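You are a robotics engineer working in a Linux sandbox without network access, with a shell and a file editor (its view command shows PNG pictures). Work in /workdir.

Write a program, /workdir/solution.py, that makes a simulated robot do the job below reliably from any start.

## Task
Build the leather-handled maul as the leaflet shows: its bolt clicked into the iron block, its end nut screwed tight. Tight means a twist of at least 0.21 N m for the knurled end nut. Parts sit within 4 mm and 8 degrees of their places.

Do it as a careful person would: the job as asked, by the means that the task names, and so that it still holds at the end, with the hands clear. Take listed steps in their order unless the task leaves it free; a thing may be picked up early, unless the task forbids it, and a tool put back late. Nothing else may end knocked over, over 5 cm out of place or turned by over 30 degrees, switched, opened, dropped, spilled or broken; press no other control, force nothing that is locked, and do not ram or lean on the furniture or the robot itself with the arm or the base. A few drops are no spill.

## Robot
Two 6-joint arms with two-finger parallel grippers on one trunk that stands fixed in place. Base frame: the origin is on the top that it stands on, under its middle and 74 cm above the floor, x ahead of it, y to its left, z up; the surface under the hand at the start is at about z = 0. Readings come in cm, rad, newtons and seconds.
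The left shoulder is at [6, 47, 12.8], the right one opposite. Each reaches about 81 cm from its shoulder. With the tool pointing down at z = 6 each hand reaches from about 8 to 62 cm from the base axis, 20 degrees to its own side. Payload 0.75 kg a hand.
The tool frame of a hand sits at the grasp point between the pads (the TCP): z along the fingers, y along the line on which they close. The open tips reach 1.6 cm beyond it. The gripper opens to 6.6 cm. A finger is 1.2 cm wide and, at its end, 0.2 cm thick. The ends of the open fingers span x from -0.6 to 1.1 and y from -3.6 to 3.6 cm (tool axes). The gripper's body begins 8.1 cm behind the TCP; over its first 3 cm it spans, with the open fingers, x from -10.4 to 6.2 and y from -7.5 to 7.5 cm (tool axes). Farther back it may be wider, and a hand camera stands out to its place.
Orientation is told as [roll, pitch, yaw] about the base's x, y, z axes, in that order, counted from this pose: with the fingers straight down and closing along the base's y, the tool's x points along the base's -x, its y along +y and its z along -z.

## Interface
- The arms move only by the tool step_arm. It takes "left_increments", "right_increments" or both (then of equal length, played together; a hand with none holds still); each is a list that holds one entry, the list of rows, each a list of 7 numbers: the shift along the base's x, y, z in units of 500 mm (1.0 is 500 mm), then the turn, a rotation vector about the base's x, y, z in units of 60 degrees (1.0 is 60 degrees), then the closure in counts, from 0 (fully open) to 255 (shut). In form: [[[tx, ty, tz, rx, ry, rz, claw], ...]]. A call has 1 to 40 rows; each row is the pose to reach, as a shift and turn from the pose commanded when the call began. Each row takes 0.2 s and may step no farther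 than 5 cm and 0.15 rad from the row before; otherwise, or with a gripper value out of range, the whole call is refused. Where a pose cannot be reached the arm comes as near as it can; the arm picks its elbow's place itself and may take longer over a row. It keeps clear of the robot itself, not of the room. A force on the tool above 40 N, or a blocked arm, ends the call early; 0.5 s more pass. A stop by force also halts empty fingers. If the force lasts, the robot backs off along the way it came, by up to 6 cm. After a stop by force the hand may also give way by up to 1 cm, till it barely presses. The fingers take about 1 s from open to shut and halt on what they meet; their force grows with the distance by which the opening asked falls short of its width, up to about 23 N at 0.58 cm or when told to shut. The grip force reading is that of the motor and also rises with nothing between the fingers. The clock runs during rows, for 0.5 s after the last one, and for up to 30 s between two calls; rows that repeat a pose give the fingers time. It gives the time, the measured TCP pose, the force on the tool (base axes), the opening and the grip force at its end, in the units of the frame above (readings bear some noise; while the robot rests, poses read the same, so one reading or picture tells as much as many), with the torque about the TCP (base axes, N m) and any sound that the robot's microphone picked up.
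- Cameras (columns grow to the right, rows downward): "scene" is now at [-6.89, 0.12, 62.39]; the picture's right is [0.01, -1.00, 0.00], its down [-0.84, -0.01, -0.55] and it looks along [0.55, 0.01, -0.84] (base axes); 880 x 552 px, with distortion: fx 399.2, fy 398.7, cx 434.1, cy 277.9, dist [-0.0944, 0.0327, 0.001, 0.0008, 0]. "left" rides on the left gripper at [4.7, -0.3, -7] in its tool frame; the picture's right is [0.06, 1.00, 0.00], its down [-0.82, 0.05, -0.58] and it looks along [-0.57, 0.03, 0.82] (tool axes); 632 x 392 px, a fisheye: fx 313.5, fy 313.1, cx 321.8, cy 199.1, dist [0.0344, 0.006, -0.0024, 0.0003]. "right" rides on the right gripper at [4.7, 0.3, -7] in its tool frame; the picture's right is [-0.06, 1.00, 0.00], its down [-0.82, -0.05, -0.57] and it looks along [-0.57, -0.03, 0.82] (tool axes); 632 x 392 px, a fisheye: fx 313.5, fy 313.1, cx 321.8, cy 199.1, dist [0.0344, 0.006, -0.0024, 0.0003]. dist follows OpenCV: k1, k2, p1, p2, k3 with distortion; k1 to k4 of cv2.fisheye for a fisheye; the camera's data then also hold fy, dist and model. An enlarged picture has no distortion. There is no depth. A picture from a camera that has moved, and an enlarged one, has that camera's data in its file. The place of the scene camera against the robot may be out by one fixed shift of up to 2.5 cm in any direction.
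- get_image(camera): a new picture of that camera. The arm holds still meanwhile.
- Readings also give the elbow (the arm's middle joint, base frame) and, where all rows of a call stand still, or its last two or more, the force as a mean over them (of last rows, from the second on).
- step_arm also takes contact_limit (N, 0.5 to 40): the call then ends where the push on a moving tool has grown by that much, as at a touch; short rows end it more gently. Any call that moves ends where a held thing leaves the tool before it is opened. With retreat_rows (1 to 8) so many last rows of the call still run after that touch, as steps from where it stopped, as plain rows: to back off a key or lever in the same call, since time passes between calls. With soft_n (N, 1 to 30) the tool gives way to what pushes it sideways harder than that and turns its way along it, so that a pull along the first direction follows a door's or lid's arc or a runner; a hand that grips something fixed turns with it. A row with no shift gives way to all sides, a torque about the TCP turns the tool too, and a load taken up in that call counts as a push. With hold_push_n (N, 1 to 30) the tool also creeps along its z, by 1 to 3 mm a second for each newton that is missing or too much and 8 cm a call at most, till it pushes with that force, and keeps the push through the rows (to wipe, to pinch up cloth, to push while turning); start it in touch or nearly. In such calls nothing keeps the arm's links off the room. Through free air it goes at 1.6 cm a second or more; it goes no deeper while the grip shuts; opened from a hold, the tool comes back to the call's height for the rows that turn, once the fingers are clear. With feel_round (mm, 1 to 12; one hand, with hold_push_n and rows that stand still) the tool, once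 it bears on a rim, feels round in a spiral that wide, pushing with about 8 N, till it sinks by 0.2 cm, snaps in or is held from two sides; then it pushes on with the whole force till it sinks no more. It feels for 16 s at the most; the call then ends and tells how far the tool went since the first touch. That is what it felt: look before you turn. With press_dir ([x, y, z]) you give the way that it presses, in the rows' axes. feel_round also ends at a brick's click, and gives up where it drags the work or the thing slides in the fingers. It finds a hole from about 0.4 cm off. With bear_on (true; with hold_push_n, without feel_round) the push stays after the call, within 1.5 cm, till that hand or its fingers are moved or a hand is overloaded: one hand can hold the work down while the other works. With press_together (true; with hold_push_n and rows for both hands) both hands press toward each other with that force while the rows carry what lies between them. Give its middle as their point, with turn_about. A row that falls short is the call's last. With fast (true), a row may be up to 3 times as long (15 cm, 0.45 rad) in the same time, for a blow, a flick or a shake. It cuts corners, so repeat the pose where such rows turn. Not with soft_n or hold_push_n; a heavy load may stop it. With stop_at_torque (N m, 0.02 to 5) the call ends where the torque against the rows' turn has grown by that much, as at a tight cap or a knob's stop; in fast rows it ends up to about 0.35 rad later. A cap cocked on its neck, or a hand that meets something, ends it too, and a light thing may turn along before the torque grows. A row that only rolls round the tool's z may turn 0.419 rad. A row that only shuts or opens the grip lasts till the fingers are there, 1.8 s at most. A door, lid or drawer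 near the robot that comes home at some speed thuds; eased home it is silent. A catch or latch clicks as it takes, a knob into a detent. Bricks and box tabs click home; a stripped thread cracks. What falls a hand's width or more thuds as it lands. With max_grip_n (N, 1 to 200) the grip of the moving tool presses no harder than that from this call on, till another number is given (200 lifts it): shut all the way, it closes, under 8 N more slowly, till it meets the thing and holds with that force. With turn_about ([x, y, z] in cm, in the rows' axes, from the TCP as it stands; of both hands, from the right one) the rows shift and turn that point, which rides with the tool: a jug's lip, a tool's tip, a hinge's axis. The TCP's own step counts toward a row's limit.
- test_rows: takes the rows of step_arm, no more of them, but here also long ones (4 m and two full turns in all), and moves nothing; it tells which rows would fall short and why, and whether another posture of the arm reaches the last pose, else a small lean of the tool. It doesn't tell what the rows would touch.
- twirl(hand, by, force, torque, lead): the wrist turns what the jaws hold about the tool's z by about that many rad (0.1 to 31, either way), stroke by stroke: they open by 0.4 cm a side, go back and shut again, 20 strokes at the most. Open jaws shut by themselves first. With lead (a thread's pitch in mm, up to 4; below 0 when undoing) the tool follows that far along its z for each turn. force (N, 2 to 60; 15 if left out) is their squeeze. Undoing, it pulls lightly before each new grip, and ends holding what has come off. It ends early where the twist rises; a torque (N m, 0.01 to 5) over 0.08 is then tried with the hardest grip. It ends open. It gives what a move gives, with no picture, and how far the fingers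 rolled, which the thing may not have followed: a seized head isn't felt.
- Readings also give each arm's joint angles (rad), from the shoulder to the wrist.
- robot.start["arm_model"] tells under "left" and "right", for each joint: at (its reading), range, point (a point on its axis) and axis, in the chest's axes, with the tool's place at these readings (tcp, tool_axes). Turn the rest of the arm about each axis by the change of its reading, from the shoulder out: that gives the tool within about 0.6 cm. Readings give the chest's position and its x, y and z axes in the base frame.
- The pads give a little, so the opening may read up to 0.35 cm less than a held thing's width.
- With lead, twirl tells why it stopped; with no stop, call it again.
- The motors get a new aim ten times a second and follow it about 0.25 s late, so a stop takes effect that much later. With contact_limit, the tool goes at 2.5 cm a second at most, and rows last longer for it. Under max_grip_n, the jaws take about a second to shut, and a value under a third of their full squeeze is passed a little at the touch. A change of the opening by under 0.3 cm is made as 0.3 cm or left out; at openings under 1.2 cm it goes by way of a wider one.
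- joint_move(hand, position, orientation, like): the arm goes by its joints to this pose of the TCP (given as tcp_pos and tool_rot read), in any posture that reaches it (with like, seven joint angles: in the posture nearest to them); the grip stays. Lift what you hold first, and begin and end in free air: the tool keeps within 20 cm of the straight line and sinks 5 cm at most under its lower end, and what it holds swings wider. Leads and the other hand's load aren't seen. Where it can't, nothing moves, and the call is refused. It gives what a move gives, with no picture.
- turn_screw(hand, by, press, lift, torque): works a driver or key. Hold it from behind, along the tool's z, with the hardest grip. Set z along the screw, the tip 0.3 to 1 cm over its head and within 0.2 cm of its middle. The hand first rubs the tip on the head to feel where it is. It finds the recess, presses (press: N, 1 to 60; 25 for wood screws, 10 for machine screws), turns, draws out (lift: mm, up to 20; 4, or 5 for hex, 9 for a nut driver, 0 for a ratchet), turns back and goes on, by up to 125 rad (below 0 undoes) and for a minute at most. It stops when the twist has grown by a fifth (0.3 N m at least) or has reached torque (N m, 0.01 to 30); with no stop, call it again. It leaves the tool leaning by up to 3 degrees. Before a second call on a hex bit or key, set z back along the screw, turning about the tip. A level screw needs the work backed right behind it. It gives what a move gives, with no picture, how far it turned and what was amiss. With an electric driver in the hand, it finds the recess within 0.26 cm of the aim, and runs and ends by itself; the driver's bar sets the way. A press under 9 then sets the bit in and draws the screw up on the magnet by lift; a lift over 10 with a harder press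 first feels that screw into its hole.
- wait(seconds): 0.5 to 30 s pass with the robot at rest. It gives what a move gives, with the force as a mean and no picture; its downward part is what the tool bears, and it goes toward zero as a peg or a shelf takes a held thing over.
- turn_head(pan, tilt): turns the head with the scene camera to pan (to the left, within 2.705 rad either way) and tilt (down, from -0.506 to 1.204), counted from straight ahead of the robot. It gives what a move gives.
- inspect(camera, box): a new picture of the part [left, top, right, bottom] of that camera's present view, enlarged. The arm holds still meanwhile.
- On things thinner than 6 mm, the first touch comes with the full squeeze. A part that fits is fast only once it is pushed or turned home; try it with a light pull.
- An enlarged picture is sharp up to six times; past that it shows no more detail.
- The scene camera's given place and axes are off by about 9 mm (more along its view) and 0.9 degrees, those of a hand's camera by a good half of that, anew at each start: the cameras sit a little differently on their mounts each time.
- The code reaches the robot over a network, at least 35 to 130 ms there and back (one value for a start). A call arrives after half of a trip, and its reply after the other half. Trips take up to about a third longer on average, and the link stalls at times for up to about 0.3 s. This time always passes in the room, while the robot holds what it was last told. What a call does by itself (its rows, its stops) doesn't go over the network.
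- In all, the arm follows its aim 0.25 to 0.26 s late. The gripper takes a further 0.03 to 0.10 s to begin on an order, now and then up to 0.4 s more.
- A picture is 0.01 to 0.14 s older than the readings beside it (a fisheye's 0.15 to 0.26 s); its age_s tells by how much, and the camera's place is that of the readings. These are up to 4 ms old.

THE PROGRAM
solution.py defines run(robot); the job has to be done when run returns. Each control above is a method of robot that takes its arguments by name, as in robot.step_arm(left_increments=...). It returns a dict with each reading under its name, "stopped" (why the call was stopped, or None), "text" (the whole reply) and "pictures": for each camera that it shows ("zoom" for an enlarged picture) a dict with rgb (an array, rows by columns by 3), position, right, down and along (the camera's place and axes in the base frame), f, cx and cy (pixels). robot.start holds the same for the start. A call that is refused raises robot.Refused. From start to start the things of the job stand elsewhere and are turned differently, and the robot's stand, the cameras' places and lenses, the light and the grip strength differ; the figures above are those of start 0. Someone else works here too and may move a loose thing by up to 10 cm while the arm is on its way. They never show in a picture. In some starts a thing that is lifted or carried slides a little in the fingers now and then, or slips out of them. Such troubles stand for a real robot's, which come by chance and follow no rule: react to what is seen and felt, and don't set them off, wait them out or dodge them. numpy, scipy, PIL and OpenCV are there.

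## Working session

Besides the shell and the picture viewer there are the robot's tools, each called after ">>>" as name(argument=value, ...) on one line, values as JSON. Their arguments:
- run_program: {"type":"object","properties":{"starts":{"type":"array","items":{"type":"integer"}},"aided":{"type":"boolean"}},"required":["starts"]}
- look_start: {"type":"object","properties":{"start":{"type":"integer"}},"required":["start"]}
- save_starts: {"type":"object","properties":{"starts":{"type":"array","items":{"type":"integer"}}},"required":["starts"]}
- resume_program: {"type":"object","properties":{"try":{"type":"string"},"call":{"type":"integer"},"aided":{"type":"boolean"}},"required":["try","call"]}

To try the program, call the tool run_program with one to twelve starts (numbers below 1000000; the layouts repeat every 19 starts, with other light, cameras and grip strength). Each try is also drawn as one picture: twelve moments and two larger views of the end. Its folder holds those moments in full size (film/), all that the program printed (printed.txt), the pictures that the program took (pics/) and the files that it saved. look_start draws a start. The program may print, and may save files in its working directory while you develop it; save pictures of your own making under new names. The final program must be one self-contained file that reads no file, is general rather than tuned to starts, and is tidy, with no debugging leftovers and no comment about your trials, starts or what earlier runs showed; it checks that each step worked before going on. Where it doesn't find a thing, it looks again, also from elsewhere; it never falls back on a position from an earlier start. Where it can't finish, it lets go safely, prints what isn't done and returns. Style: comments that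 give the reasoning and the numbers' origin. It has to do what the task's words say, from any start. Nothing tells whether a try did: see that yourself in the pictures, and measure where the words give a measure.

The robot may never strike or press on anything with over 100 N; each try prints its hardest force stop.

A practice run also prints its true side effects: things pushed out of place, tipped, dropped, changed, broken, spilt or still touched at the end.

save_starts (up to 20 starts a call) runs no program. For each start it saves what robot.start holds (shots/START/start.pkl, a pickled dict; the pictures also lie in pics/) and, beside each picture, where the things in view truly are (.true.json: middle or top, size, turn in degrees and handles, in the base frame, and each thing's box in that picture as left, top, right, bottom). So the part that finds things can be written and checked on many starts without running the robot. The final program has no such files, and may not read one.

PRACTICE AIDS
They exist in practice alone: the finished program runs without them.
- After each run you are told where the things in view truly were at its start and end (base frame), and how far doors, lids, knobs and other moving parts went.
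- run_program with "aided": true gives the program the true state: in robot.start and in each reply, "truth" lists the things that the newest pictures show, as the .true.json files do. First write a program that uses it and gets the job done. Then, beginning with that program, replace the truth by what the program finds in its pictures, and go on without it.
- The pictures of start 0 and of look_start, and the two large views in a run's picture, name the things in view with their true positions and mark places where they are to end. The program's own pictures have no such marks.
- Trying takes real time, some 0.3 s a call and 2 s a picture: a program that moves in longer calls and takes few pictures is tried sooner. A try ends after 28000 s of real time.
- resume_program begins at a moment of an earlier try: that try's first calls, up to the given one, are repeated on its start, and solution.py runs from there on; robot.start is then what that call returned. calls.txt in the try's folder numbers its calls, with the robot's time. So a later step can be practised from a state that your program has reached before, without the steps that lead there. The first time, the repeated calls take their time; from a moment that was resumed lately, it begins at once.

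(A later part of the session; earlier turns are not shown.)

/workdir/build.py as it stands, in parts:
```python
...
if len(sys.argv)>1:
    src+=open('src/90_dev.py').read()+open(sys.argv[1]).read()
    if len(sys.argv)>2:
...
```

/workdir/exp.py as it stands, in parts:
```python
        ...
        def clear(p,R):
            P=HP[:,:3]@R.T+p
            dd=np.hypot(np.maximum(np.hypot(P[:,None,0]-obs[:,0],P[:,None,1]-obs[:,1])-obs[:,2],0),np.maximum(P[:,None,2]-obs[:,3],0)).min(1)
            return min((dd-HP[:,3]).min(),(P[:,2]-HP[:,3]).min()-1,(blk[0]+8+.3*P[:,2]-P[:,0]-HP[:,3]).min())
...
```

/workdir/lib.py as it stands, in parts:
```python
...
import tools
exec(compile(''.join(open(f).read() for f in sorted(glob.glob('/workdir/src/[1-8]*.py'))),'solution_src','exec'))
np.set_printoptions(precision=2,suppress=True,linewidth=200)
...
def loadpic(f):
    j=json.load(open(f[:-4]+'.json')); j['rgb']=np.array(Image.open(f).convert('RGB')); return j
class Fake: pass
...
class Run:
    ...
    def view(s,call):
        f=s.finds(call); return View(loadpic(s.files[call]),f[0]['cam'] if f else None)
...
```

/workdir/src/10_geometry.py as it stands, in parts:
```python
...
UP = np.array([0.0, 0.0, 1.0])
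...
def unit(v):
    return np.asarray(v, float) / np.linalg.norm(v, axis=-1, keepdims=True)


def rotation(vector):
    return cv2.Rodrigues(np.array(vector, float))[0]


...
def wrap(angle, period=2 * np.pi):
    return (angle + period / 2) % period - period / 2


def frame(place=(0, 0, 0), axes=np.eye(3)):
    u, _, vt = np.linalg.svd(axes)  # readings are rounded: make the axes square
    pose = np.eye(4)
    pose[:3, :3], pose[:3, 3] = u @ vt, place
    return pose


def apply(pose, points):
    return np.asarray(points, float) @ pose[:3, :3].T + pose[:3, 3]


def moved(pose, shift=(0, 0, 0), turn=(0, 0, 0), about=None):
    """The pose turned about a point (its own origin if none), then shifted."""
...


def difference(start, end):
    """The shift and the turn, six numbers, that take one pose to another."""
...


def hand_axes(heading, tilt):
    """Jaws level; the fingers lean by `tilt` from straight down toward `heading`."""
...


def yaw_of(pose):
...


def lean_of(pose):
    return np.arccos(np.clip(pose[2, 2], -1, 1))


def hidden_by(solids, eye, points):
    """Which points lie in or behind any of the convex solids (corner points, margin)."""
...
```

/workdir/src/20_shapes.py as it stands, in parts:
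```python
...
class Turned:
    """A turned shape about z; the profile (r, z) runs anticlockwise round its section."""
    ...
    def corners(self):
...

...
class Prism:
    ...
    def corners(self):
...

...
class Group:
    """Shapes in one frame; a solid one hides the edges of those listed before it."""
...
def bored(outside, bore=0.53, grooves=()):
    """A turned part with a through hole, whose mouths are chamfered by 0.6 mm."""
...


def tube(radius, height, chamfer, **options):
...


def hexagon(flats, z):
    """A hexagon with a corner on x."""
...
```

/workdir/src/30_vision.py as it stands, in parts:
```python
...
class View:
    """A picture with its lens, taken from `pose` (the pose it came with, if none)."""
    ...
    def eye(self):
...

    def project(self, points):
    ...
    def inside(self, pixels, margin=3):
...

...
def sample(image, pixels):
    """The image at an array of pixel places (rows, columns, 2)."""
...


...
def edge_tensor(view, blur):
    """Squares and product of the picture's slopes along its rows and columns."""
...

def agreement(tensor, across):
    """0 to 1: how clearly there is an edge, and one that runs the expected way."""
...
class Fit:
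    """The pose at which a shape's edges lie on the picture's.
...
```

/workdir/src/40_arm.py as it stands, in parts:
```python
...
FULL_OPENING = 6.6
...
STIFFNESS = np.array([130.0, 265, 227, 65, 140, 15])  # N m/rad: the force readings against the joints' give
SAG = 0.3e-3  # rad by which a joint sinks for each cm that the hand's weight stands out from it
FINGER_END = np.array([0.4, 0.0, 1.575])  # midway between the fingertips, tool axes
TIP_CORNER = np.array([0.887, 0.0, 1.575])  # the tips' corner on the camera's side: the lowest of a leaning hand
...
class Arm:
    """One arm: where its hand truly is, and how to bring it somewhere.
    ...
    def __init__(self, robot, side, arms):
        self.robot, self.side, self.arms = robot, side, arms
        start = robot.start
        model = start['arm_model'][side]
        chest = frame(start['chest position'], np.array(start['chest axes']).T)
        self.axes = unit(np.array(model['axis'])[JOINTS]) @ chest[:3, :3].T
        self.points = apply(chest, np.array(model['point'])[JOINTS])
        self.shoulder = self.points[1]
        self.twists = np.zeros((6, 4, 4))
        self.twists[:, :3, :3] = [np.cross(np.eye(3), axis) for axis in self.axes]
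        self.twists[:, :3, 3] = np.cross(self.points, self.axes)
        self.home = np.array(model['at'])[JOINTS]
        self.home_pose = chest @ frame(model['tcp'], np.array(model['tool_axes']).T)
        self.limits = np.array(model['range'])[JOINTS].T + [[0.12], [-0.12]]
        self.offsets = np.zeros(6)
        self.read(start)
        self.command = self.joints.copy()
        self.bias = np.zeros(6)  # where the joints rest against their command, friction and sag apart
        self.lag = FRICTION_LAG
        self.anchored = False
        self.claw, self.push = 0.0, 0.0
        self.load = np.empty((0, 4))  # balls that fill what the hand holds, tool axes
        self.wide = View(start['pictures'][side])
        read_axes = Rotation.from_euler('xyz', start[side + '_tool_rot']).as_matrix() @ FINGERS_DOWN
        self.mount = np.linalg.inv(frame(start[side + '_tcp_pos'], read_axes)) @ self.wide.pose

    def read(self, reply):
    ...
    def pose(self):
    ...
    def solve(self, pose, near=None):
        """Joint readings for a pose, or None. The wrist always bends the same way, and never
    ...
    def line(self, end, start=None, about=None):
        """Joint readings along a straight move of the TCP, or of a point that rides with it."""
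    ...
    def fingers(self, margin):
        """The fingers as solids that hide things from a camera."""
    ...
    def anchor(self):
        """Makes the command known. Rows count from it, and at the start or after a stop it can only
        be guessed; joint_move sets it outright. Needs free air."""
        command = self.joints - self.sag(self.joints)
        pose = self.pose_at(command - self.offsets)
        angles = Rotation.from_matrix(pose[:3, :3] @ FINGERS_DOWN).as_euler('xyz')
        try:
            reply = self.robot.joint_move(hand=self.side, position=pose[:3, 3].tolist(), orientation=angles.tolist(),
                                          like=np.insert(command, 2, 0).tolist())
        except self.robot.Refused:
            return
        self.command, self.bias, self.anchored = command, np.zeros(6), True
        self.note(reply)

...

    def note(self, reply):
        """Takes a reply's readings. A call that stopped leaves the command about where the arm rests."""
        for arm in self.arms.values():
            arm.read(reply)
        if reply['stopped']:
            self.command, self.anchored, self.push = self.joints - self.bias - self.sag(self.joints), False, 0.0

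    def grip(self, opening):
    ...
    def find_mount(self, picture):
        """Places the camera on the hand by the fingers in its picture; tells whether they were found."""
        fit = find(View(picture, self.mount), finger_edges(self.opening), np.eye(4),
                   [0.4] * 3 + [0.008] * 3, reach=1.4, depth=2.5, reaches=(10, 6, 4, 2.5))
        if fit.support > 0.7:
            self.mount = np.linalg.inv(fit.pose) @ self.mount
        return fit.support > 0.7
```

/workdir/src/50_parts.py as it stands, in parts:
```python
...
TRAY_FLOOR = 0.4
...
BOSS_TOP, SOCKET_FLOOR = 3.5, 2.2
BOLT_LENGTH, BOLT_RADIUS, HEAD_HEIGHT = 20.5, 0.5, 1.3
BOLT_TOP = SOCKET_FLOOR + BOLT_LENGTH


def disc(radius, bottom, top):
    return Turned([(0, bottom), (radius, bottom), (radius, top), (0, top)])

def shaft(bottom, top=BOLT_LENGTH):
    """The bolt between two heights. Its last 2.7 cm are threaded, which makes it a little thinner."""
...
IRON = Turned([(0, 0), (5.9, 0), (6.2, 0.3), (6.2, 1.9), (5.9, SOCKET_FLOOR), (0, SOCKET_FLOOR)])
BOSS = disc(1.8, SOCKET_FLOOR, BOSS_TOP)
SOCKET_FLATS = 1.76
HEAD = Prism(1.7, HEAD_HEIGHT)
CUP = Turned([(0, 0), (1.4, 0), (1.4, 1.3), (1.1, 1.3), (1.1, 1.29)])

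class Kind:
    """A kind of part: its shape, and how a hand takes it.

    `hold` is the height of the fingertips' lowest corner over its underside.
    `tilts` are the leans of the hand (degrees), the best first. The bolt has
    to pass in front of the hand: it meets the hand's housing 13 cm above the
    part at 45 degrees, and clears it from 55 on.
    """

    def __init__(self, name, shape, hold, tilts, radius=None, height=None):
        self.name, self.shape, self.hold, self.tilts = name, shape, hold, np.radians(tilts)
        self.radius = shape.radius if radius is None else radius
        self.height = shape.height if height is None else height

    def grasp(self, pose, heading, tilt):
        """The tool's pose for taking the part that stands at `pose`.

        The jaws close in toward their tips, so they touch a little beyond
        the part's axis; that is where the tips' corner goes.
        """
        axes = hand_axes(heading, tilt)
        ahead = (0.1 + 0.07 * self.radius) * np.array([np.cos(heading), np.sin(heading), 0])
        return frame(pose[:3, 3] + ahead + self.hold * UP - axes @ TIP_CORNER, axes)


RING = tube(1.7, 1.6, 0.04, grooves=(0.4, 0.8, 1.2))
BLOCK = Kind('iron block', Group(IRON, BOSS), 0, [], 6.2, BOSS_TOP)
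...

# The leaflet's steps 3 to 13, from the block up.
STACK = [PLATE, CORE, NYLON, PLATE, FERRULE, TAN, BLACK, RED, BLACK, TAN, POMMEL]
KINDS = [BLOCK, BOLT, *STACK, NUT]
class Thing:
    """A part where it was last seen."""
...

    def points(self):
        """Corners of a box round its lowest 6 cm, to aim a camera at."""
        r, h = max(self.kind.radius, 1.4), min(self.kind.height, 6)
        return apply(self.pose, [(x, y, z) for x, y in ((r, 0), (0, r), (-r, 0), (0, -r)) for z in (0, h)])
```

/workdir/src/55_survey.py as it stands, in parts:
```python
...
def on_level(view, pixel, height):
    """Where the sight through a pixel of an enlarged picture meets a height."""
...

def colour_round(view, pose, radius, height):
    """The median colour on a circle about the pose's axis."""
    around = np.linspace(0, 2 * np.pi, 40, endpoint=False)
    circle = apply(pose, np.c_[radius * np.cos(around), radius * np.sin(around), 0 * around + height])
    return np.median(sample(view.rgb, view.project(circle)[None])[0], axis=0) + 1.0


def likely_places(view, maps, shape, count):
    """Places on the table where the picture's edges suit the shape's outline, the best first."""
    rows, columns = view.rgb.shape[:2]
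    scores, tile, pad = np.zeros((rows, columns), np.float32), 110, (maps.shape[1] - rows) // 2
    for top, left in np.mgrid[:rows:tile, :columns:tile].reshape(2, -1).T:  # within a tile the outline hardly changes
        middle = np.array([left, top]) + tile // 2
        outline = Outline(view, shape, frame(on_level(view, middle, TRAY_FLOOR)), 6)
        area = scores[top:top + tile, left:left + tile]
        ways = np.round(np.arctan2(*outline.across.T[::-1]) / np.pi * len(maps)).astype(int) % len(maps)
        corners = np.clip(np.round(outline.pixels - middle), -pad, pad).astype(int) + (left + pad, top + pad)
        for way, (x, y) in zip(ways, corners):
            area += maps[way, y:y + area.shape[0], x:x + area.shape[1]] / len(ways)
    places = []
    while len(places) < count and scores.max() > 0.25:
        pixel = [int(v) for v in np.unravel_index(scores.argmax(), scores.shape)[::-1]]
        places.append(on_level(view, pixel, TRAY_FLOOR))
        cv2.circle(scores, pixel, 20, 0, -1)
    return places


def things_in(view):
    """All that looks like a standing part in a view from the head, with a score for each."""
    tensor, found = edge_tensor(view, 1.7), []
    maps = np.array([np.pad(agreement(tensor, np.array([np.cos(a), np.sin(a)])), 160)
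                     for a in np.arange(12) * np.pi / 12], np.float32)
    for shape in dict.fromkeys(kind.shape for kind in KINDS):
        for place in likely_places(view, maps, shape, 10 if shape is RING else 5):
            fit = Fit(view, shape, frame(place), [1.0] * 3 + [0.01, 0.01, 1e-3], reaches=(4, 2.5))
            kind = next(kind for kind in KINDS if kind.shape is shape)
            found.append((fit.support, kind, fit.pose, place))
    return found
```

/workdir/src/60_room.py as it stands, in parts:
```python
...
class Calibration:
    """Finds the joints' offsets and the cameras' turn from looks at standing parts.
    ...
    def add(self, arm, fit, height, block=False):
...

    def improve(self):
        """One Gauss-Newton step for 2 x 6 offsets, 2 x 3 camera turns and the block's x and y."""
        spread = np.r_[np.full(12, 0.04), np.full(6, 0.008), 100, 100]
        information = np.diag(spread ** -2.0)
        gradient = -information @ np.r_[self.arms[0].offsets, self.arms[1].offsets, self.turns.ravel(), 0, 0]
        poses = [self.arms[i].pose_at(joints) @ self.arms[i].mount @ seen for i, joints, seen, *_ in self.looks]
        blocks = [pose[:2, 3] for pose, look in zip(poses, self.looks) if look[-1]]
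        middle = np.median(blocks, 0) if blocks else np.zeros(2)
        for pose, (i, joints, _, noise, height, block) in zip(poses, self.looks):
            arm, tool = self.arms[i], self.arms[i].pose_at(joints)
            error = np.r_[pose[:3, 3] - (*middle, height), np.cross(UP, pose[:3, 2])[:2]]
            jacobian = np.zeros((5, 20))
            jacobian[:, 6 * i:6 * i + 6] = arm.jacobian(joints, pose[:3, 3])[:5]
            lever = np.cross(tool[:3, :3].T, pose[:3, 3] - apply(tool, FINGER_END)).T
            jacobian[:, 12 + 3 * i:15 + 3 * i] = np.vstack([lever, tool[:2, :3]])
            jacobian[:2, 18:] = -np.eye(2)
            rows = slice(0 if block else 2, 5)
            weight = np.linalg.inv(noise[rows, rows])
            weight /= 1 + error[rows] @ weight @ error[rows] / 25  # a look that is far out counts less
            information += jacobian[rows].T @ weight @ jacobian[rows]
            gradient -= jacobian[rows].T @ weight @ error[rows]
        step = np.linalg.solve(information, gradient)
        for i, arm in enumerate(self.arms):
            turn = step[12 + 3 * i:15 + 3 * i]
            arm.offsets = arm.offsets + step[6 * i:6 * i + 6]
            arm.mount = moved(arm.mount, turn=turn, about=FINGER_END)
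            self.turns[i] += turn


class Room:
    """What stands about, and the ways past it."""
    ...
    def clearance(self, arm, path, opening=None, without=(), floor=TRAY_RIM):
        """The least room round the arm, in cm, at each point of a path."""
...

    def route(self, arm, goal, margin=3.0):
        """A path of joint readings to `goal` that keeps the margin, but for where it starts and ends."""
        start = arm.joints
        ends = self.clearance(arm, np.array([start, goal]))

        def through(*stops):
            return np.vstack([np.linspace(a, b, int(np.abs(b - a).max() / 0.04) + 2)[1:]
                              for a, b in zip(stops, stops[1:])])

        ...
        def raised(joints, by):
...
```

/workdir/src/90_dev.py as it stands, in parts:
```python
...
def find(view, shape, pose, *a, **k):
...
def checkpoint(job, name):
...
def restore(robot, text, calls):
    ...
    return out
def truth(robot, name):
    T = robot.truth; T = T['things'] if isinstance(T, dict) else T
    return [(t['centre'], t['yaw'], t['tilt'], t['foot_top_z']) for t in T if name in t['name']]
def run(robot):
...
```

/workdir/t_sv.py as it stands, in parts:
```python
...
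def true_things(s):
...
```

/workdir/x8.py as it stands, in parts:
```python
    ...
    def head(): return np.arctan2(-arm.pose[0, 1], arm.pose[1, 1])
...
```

```bash
cd /workdir && python3 - <<'EOF'
import pickle,numpy as np
np.set_printoptions(precision=1,suppress=True,linewidth=200)
R=pickle.load(open('/workdir/tmp/sv.pkl','rb'))
for s in range(19,29):
    g=[r for r in R if r['same'] and r['s']==s and r['sup']>.62 and 40<r['px'][0]<840 and 60<r['px'][1]<510]
    B=sorted([r for r in R if r['near']=='iron block' and r['same'] and r['s']==s and r['f'][-12:-9]=='012'],key=lambda r:-r['sup'])[0]; b=B['d'][:2]
    o={}
    for r in g: o.setdefault(r['f'][-12:-9],[]).append(r['d'][:2]-b)
    print(s,round(B['sup'],2),B['px'],b,{k:(np.round(np.mean(v,0),1).tolist(),round(float(np.linalg.norm(v,axis=1).max()),1)) for k,v in o.items()},'dep %.3f'%np.median([r['depth'] for r in g]))
print([ (round(float(r['depth']),3),r['px'],round(r['sup'],2)) for r in R if r['k']=='tan ring' and r['near']=='ferrule' and r['sup']>.65])
EOF
```

```text
19 0.82 [449.8 113.2] [0.7 0.6] {'012': ([0.1, -0.1], 0.9), '014': ([-0.2, 0.3], 0.6), '021': ([0.6, -0.9], 1.4)} dep -0.015
20 0.8 [560.4 171.5] [ 1.3 -1.2] {'012': ([0.0, 0.4], 1.1), '014': ([0.5, 0.4], 1.0), '019': ([-0.5, 0.4], 1.0), '021': ([-0.5, -0.0], 1.2)} dep -0.022
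21 0.62 [393.  146.4] [3.2 1.3] {'012': ([0.0, -0.4], 1.1), '014': ([-0.6, 1.2], 1.7), '016': ([-1.3, 1.6], 2.1), '019': ([-0.5, -2.4], 2.5), '021': ([0.4, -1.6], 2.3)} dep -0.035
22 0.59 [345.  350.9] [0.9 0.5] {'012': ([0.1, 0.1], 0.5), '014': ([0.1, 0.6], 0.7), '016': ([-0.7, 0.2], 0.9), '019': ([-0.4, -0.8], 0.9), '021': ([0.3, -0.6], 0.8)} dep 0.007
23 0.85 [551.7 355.3] [-0.3  1.2] {'012': ([0.2, 0.0], 0.3), '014': ([-0.2, -0.4], 0.5), '016': ([-0.3, -1.0], 1.0), '019': ([1.3, -0.1], 1.4), '021': ([0.8, 0.1], 0.8)} dep -0.002
24 0.81 [508.5 221.6] [1.2 0.9] {'012': ([0.2, -0.0], 0.5), '014': ([-0.3, 0.9], 1.1), '017': ([-1.1, 0.9], 1.5), '019': ([-0.0, -1.6], 1.7), '021': ([0.4, -1.2], 1.5)} dep -0.010
25 0.41 [658.6 293.8] [ 0.5 -1.1] {'012': ([-0.1, 1.1], 1.4), '014': ([0.1, 0.2], 0.4), '016': ([0.8, 0.1], 0.8), '019': ([0.8, 0.5], 1.2), '021': ([-0.2, 0.2], 0.6)} dep -0.030
26 0.86 [513.7 250.4] [0.8 0.3] {'012': ([0.0, 0.1], 0.8), '014': ([-0.3, 0.4], 0.8), '017': ([-0.7, 0.6], 1.0), '019': ([0.6, -0.8], 1.3), '021': ([0.4, -0.7], 1.3)} dep -0.017
27 0.47 [445.6 317. ] [-0.1  0.6] {'012': ([-0.3, 0.1], 1.0), '014': ([-0.3, -0.4], 0.7), '016': ([0.4, -1.0], 1.3), '019': ([0.9, 0.2], 1.3), '021': ([0.1, 0.4], 1.1)} dep -0.022
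28 0.86 [328.6 274.9] [-0.5 -1.1] {'012': ([0.3, 0.0], 0.5), '014': ([0.8, 0.3], 0.9), '016': ([0.7, 0.5], 0.9), '019': ([-0.5, 0.4], 0.8), '021': ([0.0, -0.1], 0.1)} dep 0.003
[(-0.015, array([524.5, 545.7]), np.float64(0.85)), (-0.0, array([481.3, 416.9]), np.float64(0.66))]
```

```bash
cd /workdir && cp -r src src_ctx2 && python3 - <<'EOF'
s=open('src/55_survey.py').read()
s=s[:s.index('def colour_round')]+'''def colour_round(view, pose, radius, height):
    """The median colour on a circle about the pose's axis."""
    around = np.linspace(0, 2 * np.pi, 40, endpoint=False)
    circle = apply(pose, np.c_[radius * np.cos(around), radius * np.sin(around), 0 * around + height])
    return np.median(sample(view.rgb, view.project(circle)[None])[0], axis=0) + 1.0


def ground_of(view, kind, pose):
    """The height of what a part stands on and the brightness that a tray would have there."""
    red, green, blue = colour_round(view, pose, max(kind.radius, 1.4) + 0.8, 0)
    wood = kind is BLOCK or red / blue > 1.4  # the wood is twice as red as blue, and 1.6 times as bright as a tray
    return (0.0, green / 1.6) if wood else (TRAY_FLOOR, green)


def colour_error(view, kind, pose):
    """How far the part's top is from its kind's colour; 1 is what light and cameras can do."""
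    red, green, blue = colour_round(view, pose, *kind.face)
    seen = red / green, green / blue, green / ground_of(view, kind, pose)[1]
    return np.linalg.norm(np.log(np.divide(seen, kind.colour)) / (0.16, 0.25, 0.5))


'''+s[s.index('def likely_places'):s.index('def things_in')]+'''def things_in(view):
    """What looks like a standing part in an enlarged view from the head: (score, thing), the best first."""
    tensor, found = edge_tensor(view, 1.7), []
    maps = np.array([np.pad(agreement(tensor, np.array([np.cos(a), np.sin(a)])), 160)
                     for a in np.arange(12) * np.pi / 12], np.float32)
    kinds = list(dict.fromkeys(KINDS))
    for shape in dict.fromkeys(kind.shape for kind in kinds):
        alike = [kind for kind in kinds if kind.shape is shape]
        for place in likely_places(view, maps, shape, 3 + 3 * len(alike)):
            fit = Fit(view, shape, frame(place), [1.5] * 3 + [0.01, 0.01, 1e-3],
                      reaches=(12, 8, 4, 2.5) if alike[0] is BLOCK else (4, 3, 2.5))
            error, kind = min(((colour_error(view, kind, fit.pose), kind) for kind in alike), key=lambda e: e[0])
            floor = ground_of(view, kind, fit.pose)[0]
            # How far off it is by its size, over how far by the table: the head's height is out by up to 5 %.
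            scale = (view.eye[2] - fit.pose[2, 3]) / (view.eye[2] - floor)
            score = fit.support - 0.05 * error ** 2 - 0.05 * ((scale - 0.99) / 0.04) ** 2
            if score > 0.5 and view.inside(view.project(Thing(kind, fit.pose).points()), 0).all():
                found.append((score, scale, kind, on_level(view, view.project(fit.pose[:3, 3]), floor)))
    found.sort(key=lambda entry: -entry[0])
    nearer = (1 - np.median([entry[1] for entry in found[:5]] + [1.0])) * np.array([1, 1, 0])
    return [(score, Thing(kind, frame(place + nearer * (view.eye - place)))) for score, _, kind, place in found]


'''
open('src/55_survey.py','w').write(s)

s=open('src/50_parts.py').read()
a=s.index('class Kind:'); b=s.index('    def grasp(')
s=s[:a]+'''class Kind:
    """A kind of part: its shape, its colour, and how a hand takes it.

    `colour` is red over green, green over blue, and green over a tray's, on
    the circle `face` (radius, height) of its top.
    `hold` is the height of the fingertips' lowest corner over its underside.
    `tilts` are the leans of the hand (degrees), the best first. The bolt has
    to pass in front of the hand, and clears its housing from 55 degrees on;
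    flat parts allow no such lean, or the hand's camera would meet the tray.
    """

    def __init__(self, name, shape, colour, face, hold, tilts, radius=None, height=None):
        self.name, self.shape, self.colour, self.face = name, shape, colour, face
        self.hold, self.tilts = hold, np.radians(tilts)
        self.radius = shape.radius if radius is None else radius
        self.height = shape.height if height is None else height

'''+s[b:]
a=s.index('RING = tube'); b=s.index("# The leaflet's steps")
s=s[:a]+'''BRASS = 1.47, 2.05, 1.0
RING = tube(1.7, 1.6, 0.04, grooves=(0.4, 0.8, 1.2))
BLOCK = Kind('iron block', Group(IRON, BOSS), (0.94, 0.95, 1.0), (4.5, 2.2), 0, [], 6.2, BOSS_TOP)
BOLT = Kind('bolt', Group(CUP, shaft(HEAD_HEIGHT, 6)), (1.03, 0.99, 1.0), (1.25, 1.3), 2.3, [55],
            BOLT_RADIUS, BOLT_LENGTH)
PLATE = Kind('end plate', tube(2.6, 0.9, 0.1), BRASS, (1.8, 0.9), 0.15, [47])
CORE = Kind('core weight', tube(1.55, 5.4, 0.2), (1.19, 1.02, 1.2), (1.0, 5.4), 2.0, [55])
NYLON = Kind('nylon head', tube(2.8, 5.6, 0.2, bore=1.6), (1.07, 1.08, 2.9), (2.1, 5.6), 2.0, [55])
FERRULE = Kind('ferrule', bored([(2.2, 0), (2.2, 0.6), (1.7, 1.5)]), (1.1, 1.03, 1.35), (1.2, 1.5), 0.12, [45, 38])
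TAN = Kind('tan ring', RING, (1.39, 1.77, 1.7), (1.2, 1.6), 0.35, [45, 38])
BLACK = Kind('black ring', RING, (1.18, 1.05, 0.48), (1.2, 1.6), 0.35, [45, 38])
RED = Kind('red ring', RING, (3.5, 1.1, 0.46), (1.2, 1.6), 0.35, [45, 38])
POMMEL = Kind('pommel', bored([(1.7, 0), (2, 0.4), (2, 1.2), (1.9, 1.3)]), BRASS, (1.3, 1.3), 0.35, [45, 38, 30])
NUT = Kind('end nut', Turned([(0, 0), (1.45, 0), (1.45, 1.6), (1.15, 1.9), (0, 1.9)]), BRASS, (1.2, 1.6),
           0.4, [45, 38])

'''+s[b:]
s=s.replace("BOLT_TOP = SOCKET_FLOOR + BOLT_LENGTH\n","BOLT_TOP = SOCKET_FLOOR + BOLT_LENGTH\nSTACK_FOOT = 3.6  # the first plate's underside\nPITCH, LEAD_IN = 0.15, 0.2  # of the thread, and how far the nut slips on before that takes\nTIGHT = 0.21  # N m\n")
open('src/50_parts.py','w').write(s)
EOF
cat > t_sv2.py <<'EOF'
from t_sv import *
for s in range(19,29):
    T=true_things(s); found=[]
    for f in sorted(glob.glob(f'runs/019_start{s}/pics/*zoom*.png'))[1:]:
        found+=things_in(View(loadpic(f)))
    found.sort(key=lambda e:-e[0]); kept=[]; extra=[]
    for sc,t in found:
        if all(np.linalg.norm((t.place-o.place)[:2])>t.kind.radius+o.kind.radius+0.5 for _,o in kept):
            if sum(o.kind is t.kind for _,o in kept)<KINDS.count(t.kind): kept.append((sc,t))
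            else: extra.append((round(sc,2),t.kind.name,t.place[:2].round()))
    b=[t for _,t in kept if t.kind is BLOCK][0]; sh=b.place-[t for t in T if t.kind is BLOCK][0].place
    err=[min(np.linalg.norm(t.place-sh-o.place) for o in T if o.kind is t.kind) for _,t in kept]
    fl=[min((o for o in T if o.kind is t.kind),key=lambda o:np.linalg.norm(t.place-sh-o.place)).floor==t.floor for _,t in kept]
    print(s,len(kept),'min score %.2f'%kept[-1][0],kept[-1][1].kind.name,'shift',sh[:2],'err max %.1f'%max(err),all(fl),extra)
EOF
python3 t_sv2.py
```

```text
Traceback (most recent call last):
  File "/workdir/t_sv2.py", line 11, in <module>
    b=[t for _,t in kept if t.kind is BLOCK][0]; sh=b.place-[t for t in T if t.kind is BLOCK][0].place
      ~~~~~~~~~~~~~~~~~~~~~~~~~~~~~~~~~~~~~~^^^
IndexError: list index out of range
```

```bash
cd /workdir && python3 - <<'EOF'
from t_sv import *
for s in (19,21,25,27):
    v=View(loadpic(sorted(glob.glob(f'runs/019_start{s}/pics/*zoom*.png'))[1]))
    tensor=edge_tensor(v,1.7); maps = np.array([np.pad(agreement(tensor, np.array([np.cos(a), np.sin(a)])), 160) for a in np.arange(12) * np.pi / 12], np.float32)
    for p in likely_places(v,maps,BLOCK.shape,3):
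        f=Fit(v,BLOCK.shape,frame(p),[1.5]*3+[.01,.01,1e-3],reaches=(12,8,4,2.5)); print(s,p,f.pose[:3,3],round(f.support,2),colour_error(v,BLOCK,f.pose),colour_round(v,f.pose,4.5,2.2),colour_round(v,f.pose,7,0))
EOF
```

```text
19 [38.46 -0.68  0.4 ] [37.86 -0.66  1.18] 0.82 0.1574104238504902 [82.5 86.  92.5] [180. 140.  91.]
19 [36.93 -0.55  0.4 ] [36.51 -0.5   1.72] 0.28 0.14012897461811558 [85.  88.5 94. ] [183.  140.5  90. ]
19 [38.18 16.01  0.4 ] [38.45 16.15  0.11] 0.19 1.6775240273936058 [109.   97.5  90. ] [96. 87. 81.]
21 [39.54  2.61  0.4 ] [37.64  2.64  2.83] 0.85 0.14353321750603543 [73. 78. 80.] [153.  119.   78.5]
21 [37.95  2.65  0.4 ] [36.61  2.73  2.88] 0.27 0.08033955741234053 [72.  77.5 81. ] [157. 123.  80.]
21 [ 28.14 -22.51   0.4 ] [ 29.07 -23.07  -1.05] 0.25 0.9157454378710627 [80.5 83.  86. ] [80.5 85.  86. ]
25 [ 32.87 -11.71   0.4 ] [ 31.32 -11.11   2.44] 0.81 0.175352958510408 [80. 87. 90.] [168.5 133.5  89.5]
25 [ 47.27 -22.95   0.4 ] [ 48.33 -23.36  -0.62] 0.29 1.4484711414986404 [190.5 178.  162. ] [192.  168.5 139. ]
25 [ 31.28 -11.31   0.4 ] [ 31.1  -11.04   2.01] 0.29 0.12307352557442103 [81.  87.5 91.5] [173. 135.  88.]
27 [28.2   1.48  0.4 ] [26.99  1.4   1.83] 0.85 0.05962580497713545 [77.  82.5 86. ] [165.  132.5  88.5]
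27 [ 42.8 -31.    0.4] [ 43.56 -31.75  -0.38] 0.3 1.53419622182003 [184.  168.5 153.5] [193. 158. 120.]
27 [ 45.33 -28.36   0.4 ] [ 45.38 -28.34   0.07] 0.26 1.4031241526296647 [200.  187.5 173. ] [195.  179.  166.5]
```

```bash
cd /workdir && python3 - <<'EOF'
from t_sv import *
v=View(loadpic(sorted(glob.glob(f'runs/019_start19/pics/*zoom*.png'))[1]))
for sc,t in things_in(v): print(round(sc,2),t.kind.name,t.place)
EOF
```

```text
0.8 nylon head [35.63 15.31  0.4 ]
0.78 red ring [ 35.44 -23.03   0.4 ]
0.76 tan ring [ 35.32 -16.     0.4 ]
0.75 end plate [26.31 21.81  0.4 ]
0.74 ferrule [26.34 14.28  0.4 ]
0.71 core weight [35.81 22.33  0.4 ]
0.71 black ring [ 26.83 -16.15   0.4 ]
```

```bash
cd /workdir && sed -i 's/view.inside(view.project(Thing(kind, fit.pose).points()), 0).all()/view.inside(view.project(Thing(kind, fit.pose).points()), -25).all()/' src/55_survey.py && python3 t_sv2.py
```

```text
19 14 min score 0.70 end nut shift [0.18 0.64] err max 1.1 False []
20 14 min score 0.68 pommel shift [ 0.02 -0.53] err max 1.1 False []
21 14 min score 0.71 black ring shift [1.62 1.26] err max 1.3 False [(np.float64(0.59), 'tan ring', array([ 54., -15.])), (np.float64(0.51), 'end nut', array([ 54., -15.]))]
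22 14 min score 0.65 end nut shift [1.47 0.49] err max 1.2 False []
23 14 min score 0.74 black ring shift [-0.28  1.15] err max 1.3 False []
24 14 min score 0.67 core weight shift [0.93 0.98] err max 1.7 False []
25 14 min score 0.67 black ring shift [-1.01 -0.5 ] err max 1.4 False []
26 14 min score 0.72 black ring shift [0.18 0.4 ] err max 1.1 False []
27 14 min score 0.70 pommel shift [-1.2  0.6] err max 1.7 False [(np.float64(0.79), 'bolt', array([24., 31.]))]
28 14 min score 0.71 end nut shift [ 0.53 -0.67] err max 1.4 False []
```

```bash
cd /workdir && cat > src/70_job.py <<'EOF'
# ------------------------------------------------------------ moving, looking


class Trouble(Exception):
    """A step didn't work out."""


class Bench:
    """The two arms at the bench: moving about, finding things and taking them."""

    def __init__(self, robot):
        self.robot = robot
        self.arms = {}
        for side in ('left', 'right'):
            self.arms[side] = Arm(robot, side, self.arms)
        self.room = Room(self.arms)
        self.calibration = Calibration(self.arms)
        self.to_do = [BOLT, *STACK, NUT]
        self.block = None
        self.head_error = np.zeros(3)  # where the hands find a thing less where the head does
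        self.holder, self.held, self.in_hand = None, None, np.eye(4)  # the arm, the thing, its pose in the tool
        self.watcher = None

    def other(self, arm):
        return next(other for other in self.arms.values() if other is not arm)

    def nearest_first(self, place):
        return sorted(self.arms.values(), key=lambda arm: np.linalg.norm(place - arm.shoulder))

    # -- moving

    def check(self, arm, reply):
        """Raises if the part has left the fingers or the move was stopped."""
        if arm is self.holder and arm.opening < 2 * self.held.kind.radius - 0.7:
            self.let_go(arm)
            raise Trouble('the %s slipped out of the fingers' % self.held.kind.name)
        if reply['stopped']:
            raise Trouble(reply['stopped'])
        return reply

    def go(self, arm, pose, opening=None):
        """Takes the hand to a pose by a free way."""
        if not arm.anchored:
            arm.anchor()
        goal = arm.solve(pose)
        path = None if goal is None else self.room.route(arm, goal)
        if path is None:
            raise Trouble('no free way for the %s arm' % arm.side)
        if arm is self.watcher:
            self.watcher = None
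        return self.check(arm, arm.follow(path, opening=opening))

    def slide(self, arm, pose, speed=1.5, about=None, **options):
        """Takes the hand straight to a pose nearby."""
        path = arm.line(pose, about=about)
        if path is None:
            raise Trouble('the %s arm cannot reach' % arm.side)
        return self.check(arm, arm.follow(path, speed, **options))

    def park(self, arm):
        """High up and to its own side, where the hand hides nothing from the head."""
        place = arm.shoulder * (1, 0.62, 0) + (16, 0, 31)
        if np.linalg.norm(arm.pose[:3, 3] - place) > 4:
            self.go(arm, frame(place, hand_axes(arm.bearing(place) / 2, 0.1)))

    def rise(self, arm, to):
        """Lifts a hand to a height, drawing it in if it is stretched out."""
        inward = unit((arm.shoulder - arm.pose[:3, 3]) * (1, 1, 0))
        for by in (0, 2, 4, 8):
            path = arm.line(moved(arm.pose, max(0, to - arm.pose[2, 3]) * UP + by * inward))
            if path is not None:
                return arm.follow(path)

    def withdraw(self, arm, by):
        """Draws an open hand back from what stood between its fingers."""
        path = arm.line(moved(arm.pose, -by * unit(arm.pose[:3, 2] * (1, 1, 0.5))))
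        if path is not None:
            arm.follow(path, 2.0)

    def camera_on(self, arm, target, heading, tilt, distance, off_axis=0.38):
        """The tool's pose with the target `distance` from the camera, `off_axis` rad from the tool's z."""
        axes = hand_axes(heading, tilt)
        local = arm.mount[:3, 3] + distance * np.array([-np.sin(off_axis), 0, np.cos(off_axis)])
        return frame(target - axes @ local, axes)

    def work_heading(self, arm, aside=0.5):
        """Half a radian off the arm's own line keeps its wrist bent all the way down the bolt."""
        bearing = arm.bearing(self.block.place)
        return bearing - aside * np.sign(bearing)

    # -- looking

    def head_view(self, x, y):
        """An enlarged view from the head of some 60 by 45 cm of the table."""
        wide = View(self.robot.start['pictures']['scene'])
        sight = np.array([x, y, 0]) - wide.eye
        self.robot.turn_head(pan=float(np.arctan2(sight[1], sight[0])),
                             tilt=float(min(1.2, np.arctan2(-sight[2], np.hypot(sight[0], sight[1])))))
        half = np.minimum(wide.focal * (0.42, 0.263), wide.centre - 20)
        box = [int(v) for v in (*(wide.centre - half), *(wide.centre + half))]
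        return View(self.robot.inspect(camera='scene', box=box)['pictures']['zoom'])

    def survey(self):
        """Finds the block and the parts that are still to go on, with the head."""
        for arm in self.arms.values():
            self.park(arm)
        wanted = [BLOCK] + self.to_do[self.holder is not None:]
        maul = [thing for thing in self.room.things if thing.kind is BOLT and BOLT not in self.to_do]
        solids = [(disc(3, 2, BOLT_TOP).corners() + thing.place * (1, 1, 0), 1.0) for thing in maul]
        found, best = [], []
        # Where the arms work best first, then the rest of what they reach.
        for x, y in ((31, 0), (28, -27), (28, 27), (6, -24), (6, 24), (17, 0), (42, -24), (42, 24), (26, -46), (26, 46)):
            view = self.head_view(x, y)
            for score, thing in things_in(view):
                thing.place[:2] += self.head_error[:2]
                hidden = thing.kind is not BLOCK and hidden_by(solids, view.eye, thing.place[None])[0]
                if np.hypot(*thing.place[:2]) < 62 and thing.place[0] < 52 and not hidden:
                    found.append((score, thing))
            best = []
            for score, thing in sorted(found, key=lambda entry: -entry[0]):
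                if (sum(other.kind is thing.kind for _, other in best) < wanted.count(thing.kind)
                        and not any(thing.overlaps(other) for _, other in best)):
                    best.append((score, thing))
            if sum(score > 0.6 for score, thing in best if thing.kind is not BLOCK or not maul) >= len(wanted) - len(maul):
                break
        note('survey', [(t.kind.name[:5], round(float(s), 2), t.place.round(1).tolist()) for s, t in best])
        block = next((thing for _, thing in best if thing.kind is BLOCK), self.block)
        if block is None:
            raise Trouble('the iron block is not to be seen')
        # The head is good to 2 cm or so; within that, the hands know better.
        if self.block is None or np.linalg.norm(block.place - self.block.place) > 2.5:
            self.block = block
            for thing in maul:
                thing.place[:2] = block.place[:2]
        self.room.things = [self.block, *maul, *(thing for _, thing in best if thing.kind is not BLOCK)]

    def see(self, arm, thing, reach, landmark=False):
        """Looks for a standing thing within `reach` of where it is believed; gives the view if it is there."""
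        upright = frame(thing.place, rotation(yaw_of(thing.pose) * UP))
        view = arm.look(thing.points(), 0.7 * reach + 0.6)
        if view is None:
            return None
        lean = 0.06 if reach > 2 else 0.02
        fit = find(view, thing.kind.shape, upright, [reach] * 3 + [lean, lean, 1e-3], reach, min(reach, 1.5),
                   arm.fingers(0.1), (24, 12, 6, 3, 2.5) if thing.kind is BLOCK else (12, 6, 3, 2.5))
        note('see', thing.kind.name, fit.support, difference(upright, fit.pose)[:3], 'z', fit.pose[2, 3] - thing.floor, 'lean', np.degrees(lean_of(fit.pose)))
        if fit.support < 0.4:
            return None
        self.calibration.add(arm, fit, thing.floor, landmark)
        thing.pose, view.pose = fit.pose, arm.pose @ arm.mount
        return view

    def see_block(self, arm, looks, landmark=False):
        """Looks at the block and its socket from several sides; gives the number of good looks."""
        seen = 0
        for aside, tilt, distance in ((0, 0.35, 24), (0.8, 0.6, 19), (0.5, 0.3, 28), (-0.6, 0.5, 27), (-0.7, 0.7, 19),
                                      (0.3, 0.6, 22), (-0.3, 0.45, 21)):
            poses = [self.camera_on(arm, self.block.place + 2 * UP, self.work_heading(arm, aside), tilt + more, distance)
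                     for more in (0, 0.15, 0.3)]
            pose = next((pose for pose in poses if self.room.allows(arm, pose, 3)), None)
            if pose is None or seen == looks:
                continue
            self.go(arm, pose, FULL_OPENING)
            view = self.see(arm, self.block, 4.5 if seen < 2 else 2.0, landmark)
            if view is not None:
                seen += 1
                starts = [self.block.pose @ frame(axes=rotation(yaw * UP)) for yaw in np.arange(6) * np.pi / 18]
                fit = max((Fit(view, hexagon(SOCKET_FLATS, BOSS_TOP), start, [0.04] * 3 + [0.003, 0.003, 0.15],
                               arm.fingers(0.1)) for start in starts), key=lambda fit: fit.support)
                note('socket', fit.support, np.degrees(wrap(yaw_of(fit.pose), np.pi / 3)))
                self.block.pose = frame(self.block.place, fit.pose[:3, :3])
        return seen

    def calibrate(self):
        """Finds where each hand truly is, and by how much the head is out."""
        self.calibration.forget_landmark()
        by_head = self.block.place - self.head_error
        for arm in self.nearest_first(self.block.place)[::-1]:
            self.park(self.other(arm))
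            if self.see_block(arm, 5, landmark=True) < 3:
                raise Trouble('the %s hand does not find the block' % arm.side)
            note('offsets', arm.side, np.degrees(arm.offsets), self.block.place)
        change = (self.block.place - by_head) * (1, 1, 0) - self.head_error
        self.head_error = self.head_error + change
        for thing in self.room.things:
            if thing is not self.block:
                thing.place[:] += change

    # -- taking

    def plan_grasp(self, arm, thing):
        """The heading and lean with which the arm takes a thing most easily; None if it cannot."""
        kind, options = thing.kind, []
        opening = min(FULL_OPENING, 2 * kind.radius + 1.8)
        for rank, tilt in enumerate(kind.tilts):
            for heading in arm.bearing(thing.place) + np.radians(np.arange(-165, 166, 15)):
                grasp = kind.grasp(thing.pose, heading, tilt)
                joints = arm.solve(grasp)
                if joints is None:
                    continue
                paths = [arm.line(moved(grasp, shift), joints) for shift in (-6 * grasp[:3, 2], 7 * UP)]
                if any(path is None for path in paths):
                    continue
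                path = np.vstack(paths)
                room = self.room.clearance(arm, path, opening, [thing], floor=-10).min()
                if room > 0.5:
                    cost = (rank + 2 * max(0, 2 - room) + 5 * max(0, 0.6 - path[:, 4].min())
                            + 0.5 * abs(wrap(heading - self.work_heading(arm))) + 0.3 * np.abs(path[:, 3]).max())
                    options.append((cost, heading, tilt))
        return min(options)[1:] if options else None

    def watch(self, arm):
        """Sets a hand where its camera has the whole bolt in view, about square to the other's."""
        if arm is self.watcher:
            return
        self.park(self.other(arm))
        heading = self.work_heading(self.other(arm))
        poses = [self.camera_on(arm, self.block.place + 13 * UP, heading - apart * np.sign(heading), tilt, 25, 0.6)
                 for apart in (1.85, 1.6, 2.1) for tilt in (0.55, 0.75)]
        self.go(arm, next((pose for pose in poses if self.room.allows(arm, pose, 3)), poses[0]), FULL_OPENING)
        self.watcher = arm

    def fetch(self, kind):
        """Takes a part of that kind with the nearer hand that can, the other one watching the bolt."""
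        for thing in [thing for thing in self.room.things if thing.kind is kind]:
            for arm in self.nearest_first(thing.place):
                self.watch(self.other(arm))
                plan = self.plan_grasp(arm, thing)
                if plan is not None:
                    return self.take(arm, thing, plan)
        raise Trouble('no %s stands within reach' % kind.name)

    def take(self, arm, thing, plan):
        kind = thing.kind

        def short_of_grasp(by):
            grasp = kind.grasp(thing.pose, *plan)
            return moved(grasp, -by * grasp[:3, 2])

        self.go(arm, short_of_grasp(6), FULL_OPENING)
        if self.see(arm, thing, 3.0) is None:
            raise Trouble('the %s is not where it was' % kind.name)
        self.slide(arm, short_of_grasp(3.0))
        if self.see(arm, thing, 0.8) is None:
            raise Trouble('the %s is not where it was' % kind.name)
        self.slide(arm, short_of_grasp(0), 1.0, opening=min(FULL_OPENING, 2 * kind.radius + 2.4))
        self.in_hand = np.linalg.inv(arm.pose) @ thing.pose
        miss = difference(short_of_grasp(0), arm.pose)[:3]
        arm.grip(0)
        note('took', kind.name, np.degrees(plan), 'miss', miss, 'gap', arm.opening, 'squeeze', self.robot.last[arm.side + '_finger_force'])
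        if not -0.5 < arm.opening - 2 * kind.radius < 0.3:
            raise Trouble('the fingers missed the %s' % kind.name)
        self.holder, self.held = arm, thing
        self.room.things.remove(thing)
        heights = np.arange(kind.radius / 2, kind.height, max(kind.radius, 1.5))
        arm.load = np.c_[apply(self.in_hand, np.outer(heights, UP)), np.full(len(heights), kind.radius)]
        self.slide(arm, moved(arm.pose, 7 * UP), 1.0)

    def let_go(self, arm):
        self.holder, arm.load = None, np.empty((0, 4))
        arm.grip(min(FULL_OPENING, 2 * self.held.kind.radius + 2.0))


# ------------------------------------------------------------------- building


class Job(Bench):
    def __init__(self, robot):
        super().__init__(robot)
        self.stack = []  # (kind, height of its underside) of what is on the bolt
        self.axis = {}  # for each arm, the foot of the bolt's axis where that arm finds it
        self.twist = 0.0  # the most that the nut has taken

    def set_axis(self):
        self.axis = {side: frame(self.block.place * (1, 1, 0), rotation(yaw_of(self.block.pose) * UP))
                     for side in self.arms}

    def post(self, level):
        """The shapes that stand on the axis from 5 cm under `level` up, in a frame at that level."""
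        shapes = [kind.shape.raised(foot - level) for kind, foot in self.stack if foot + kind.height > level - 5]
        return shapes + [shaft(max(level - 6, self.stack_top()) - SOCKET_FLOOR).raised(SOCKET_FLOOR - level)]

    def stack_top(self):
        return max([STACK_FOOT] + [foot + kind.height for kind, foot in self.stack])

    def seat(self, kind):
        """The height of the next part's underside. The nylon head goes over the core, down to the same plate."""
        return self.stack[-1][1] if kind is NYLON else self.stack_top()

    # -- poses on the bolt's axis

    def on_axis(self, arm, height, heading=None, keyed=False):
        """The tool's pose that has the held thing on the axis, its underside at `height`."""
        axis = self.axis[arm.side]
        yaw = yaw_of(np.linalg.inv(axis) @ arm.pose @ self.in_hand)
        if keyed:
            yaw -= wrap(yaw, np.pi / 3)
        part = axis @ frame(height * UP, rotation(yaw * UP))
        pose = part @ np.linalg.inv(self.in_hand)
        return pose if heading is None else moved(pose, turn=wrap(heading - heading_of(pose)) * UP, about=part[:3, 3])

    def height(self, arm):
        return (np.linalg.inv(self.axis[arm.side]) @ arm.pose @ self.in_hand)[2, 3]

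    def lowest(self, arm, foot):
        """How far down the bolt the hand can take a part: leaning by under 53 degrees, it has its
        housing in the bolt's way, which begins 9 cm (with room to spare) behind the fingertips."""
        upright = -self.in_hand[2, 2]  # the cosine of the hand's lean
        return foot if upright < 0.6 else max(foot, BOLT_TOP - 9 / upright)

    def hover(self, arm, top, bottom, headings):
        """Takes the held thing over the axis, at the first heading that lets it go straight down."""
        for heading in headings:
            pose = self.on_axis(arm, top, heading)
            joints = arm.solve(pose)
            path = None if joints is None else arm.line(self.on_axis(arm, bottom, heading), joints)
            if path is not None and path[:, 4].min() > 0.3:
                return self.go(arm, pose)
        raise Trouble('the %s arm does not reach the bolt' % arm.side)

    # -- measuring

    def find_in_hand(self, arm, shapes, yaws=(0,)):
        """Finds the held thing anew: it may have slid, or swung about the line between the fingertips."""
        pose = arm.pose @ self.in_hand
        view = arm.look([pose[:3, 3], pose[:3, 3] + min(self.held.kind.height, 5) * UP], 1.2 + max(self.held.kind.radius, 1))
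        fits = []
        for swing in (0, -0.1, 0.1, -0.22, 0.22, -0.38, 0.38):
            swung = moved(pose, turn=swing * arm.pose[:3, 1], about=apply(arm.pose, TIP_CORNER))
            fits += [find(view, Group(*shapes), swung @ frame(axes=rotation(yaw * UP)), [0.6] * 3 + [0.06, 0.06, 0.2],
                          0.9, 0.9, arm.fingers(0.08), (12, 6, 3, 2.5)) for yaw in yaws]
            fit = max(fits, key=lambda fit: fit.support)
            if fit.support > 0.6:
                break
        note('in hand', fit.support, len(fits), difference(pose, fit.pose)[:3], np.degrees(difference(pose, fit.pose)[3:]))
        if fit.support > 0.35:
            self.in_hand = np.linalg.inv(arm.pose) @ fit.pose

    def sight(self, arm, held, fixed, level, reach):
        """The held thing's pose against the fixed one, whose frame is on the axis at `level`; None if unseen.

        A camera is sharp across its sight and dull along it, so both hands'
        are used. The watching hand's own place is uncertain, but it is out by
        the same for both things.
        """
        axis = self.axis[arm.side]
        guesses = [arm.pose @ self.in_hand, frame(apply(axis, level * UP), rotation(yaw_of(axis) * UP))]
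        # Unknown: a shift and turn each for the held thing, the fixed one and the watching camera.
        spread = np.r_[[1.0] * 3, [0.1] * 3, [1.0] * 3, 0.006, 0.006, 0.1, [0.3] * 3, [0.008] * 3]
        information, pull, found = np.diag(spread ** -2.0), np.zeros(18), []
        for camera in (arm, self.other(arm)):
            apart = apply(self.axis[camera.side], level * UP) - guesses[1][:3, 3]
            poses = [moved(guess, apart) for guess in guesses]
            view = camera.look([poses[0][:3, 3] + 1.5 * UP, poses[1][:3, 3] - 1.5 * UP], 1.8 + reach)
            if view is None:
                return None
            solids = [(corners + apart, margin) for corners, margin in arm.fingers(0.08 if camera is arm else 0.2)]
            for k, shapes in enumerate((held, fixed)):
                slack = [reach] * 3 + ([0.05, 0.05, 0.1] if k == 0 else [0.01, 0.01, 0.03])
                fit = find(view, Group(*shapes), poses[k], slack, reach, reach, solids, (10, 5, 3, 2.5))
                solids = solids + [(apply(fit.pose, shape.corners()), 0.05) for shape in shapes if k == 0]
                found.append(fit.support)
                if fit.support < 0.35:
                    continue
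                # Blur widens or narrows an outline, which reads as 1 % of the distance.
                along = np.r_[0.01 * (poses[k][:3, 3] - view.eye), 0, 0, 0]
                weight = np.linalg.inv(fit.covariance + np.outer(along, along) + np.diag([1e-4] * 3 + [2e-5] * 3))
                rows = np.zeros((6, 18))
                rows[:, 6 * k:6 * k + 6], rows[:, 12:] = np.eye(6), np.eye(6) * (camera is not arm)
                information += rows.T @ weight @ rows
                pull += rows.T @ weight @ difference(poses[k], fit.pose)
        change = np.linalg.solve(information, pull).reshape(3, 6)
        part, post = (moved(guess, step[:3], step[3:]) for guess, step in zip(guesses, change))
        self.in_hand = np.linalg.inv(arm.pose) @ part
        self.axis[arm.side] = post @ frame(-level * UP)
        self.axis[self.other(arm).side] = moved(self.axis[arm.side], apart + change[2, :3])
        relative = np.linalg.inv(post) @ part
        note('sight', np.array(found), 'rel', relative[:3, 3], 'lean', np.degrees(relative[:2, 2]).round(1), 'yaw', np.degrees(wrap(yaw_of(relative), np.pi / 3)).round(1), 'hand', self.in_hand[:3, 3], 'post', post[:3, 3])
        return relative if min(found) >= 0.35 else None

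    def over_seat(self, kind, reach):
        """How far over its seat the watching hand finds the next part on the bolt; None if it isn't on it."""
        foot, camera = self.seat(kind), self.watcher
        pose = frame(apply(self.axis[camera.side], foot * UP))
        view = camera.look([pose[:3, 3] - UP, pose[:3, 3] + (kind.height + 1) * UP], kind.radius + reach)
        fit = find(view, kind.shape, pose, [0.3, 0.3, reach, 0.01, 0.01, 1e-3], reach, 0.5,
                   self.other(camera).fingers(0.3), (8, 4, 2.5))
        note('seat', kind.name, fit.support, difference(pose, fit.pose)[:3], truth(self.robot, kind.name.split()[0 if kind.shape is RING else -1] + (' l' if kind.shape is RING else ''), self.block.place))
        return fit.pose[2, 3] - pose[2, 3] if fit.support > 0.35 else None

    # -- putting on

    def enter(self, arm, held, fixed, level, depth, play, keyed=False):
        """Lines the held thing up within `play` over the fixed one, and lowers it `depth` into or onto it."""
        for _ in range(5):
            reach, unseen = 0.8, 0
            for look in range(7):
                relative = self.sight(arm, held, fixed, level, reach)
                if relative is None:
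                    reach, unseen = reach + 0.6, unseen + 1
                    if unseen == 3:
                        raise Trouble('the %s and its place are not both to be seen' % self.held.kind.name)
                    self.find_in_hand(arm, held)
                elif relative[2, 3] < 1.0 and np.hypot(*relative[:2, 3]) < play * (1 + look / 4):
                    break
                else:
                    reach = 0.3
                # The arm stops up to 3 mm higher or lower than it should.
                self.slide(arm, self.on_axis(arm, level + (1.5 if relative is None else 0.5), keyed=keyed), 0.5)
            for _ in range(3):  # if it lands on the rim, it is slid toward the middle under the same light push
                self.slide(arm, self.on_axis(arm, level - max(depth, 0.6), keyed=keyed), 0.25, touching=True)
                relative = self.sight(arm, held, fixed, level, 0.4)
                if self.height(arm) < level - depth / 2 and (relative is None or np.hypot(*relative[:2, 3]) < 0.2):
                    return
                note('BLOCKED')
            self.slide(arm, moved(arm.pose, (level + 0.7 - self.height(arm)) * UP), 0.5)
        raise Trouble('the %s does not go on' % self.held.kind.name)

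    def set_bolt(self, arm):
        held = [HEAD, shaft(HEAD_HEIGHT, 7)]
        fixed = [IRON.raised(-BOSS_TOP), BOSS.raised(-BOSS_TOP), hexagon(SOCKET_FLATS, 0)]
        self.find_in_hand(arm, held, np.arange(4) * np.pi / 12)
        # Of the six ways in which the head fits, the one that suits the arm.
        headings = heading_of(self.on_axis(arm, BOSS_TOP, keyed=True)) + np.arange(6) * np.pi / 3
        self.hover(arm, BOSS_TOP + 1.8, SOCKET_FLOOR - 1,
                   sorted(headings, key=lambda heading: abs(wrap(heading - self.work_heading(arm)))))
        self.enter(arm, held, fixed, BOSS_TOP, 0.8, 0.03, keyed=True)
        arm.heard = []
        self.slide(arm, self.on_axis(arm, SOCKET_FLOOR + 0.1, keyed=True), 0.3, touching=True)
        # The catch takes some 17 N. If the fingers slide down the shank, they come to bear on the head.
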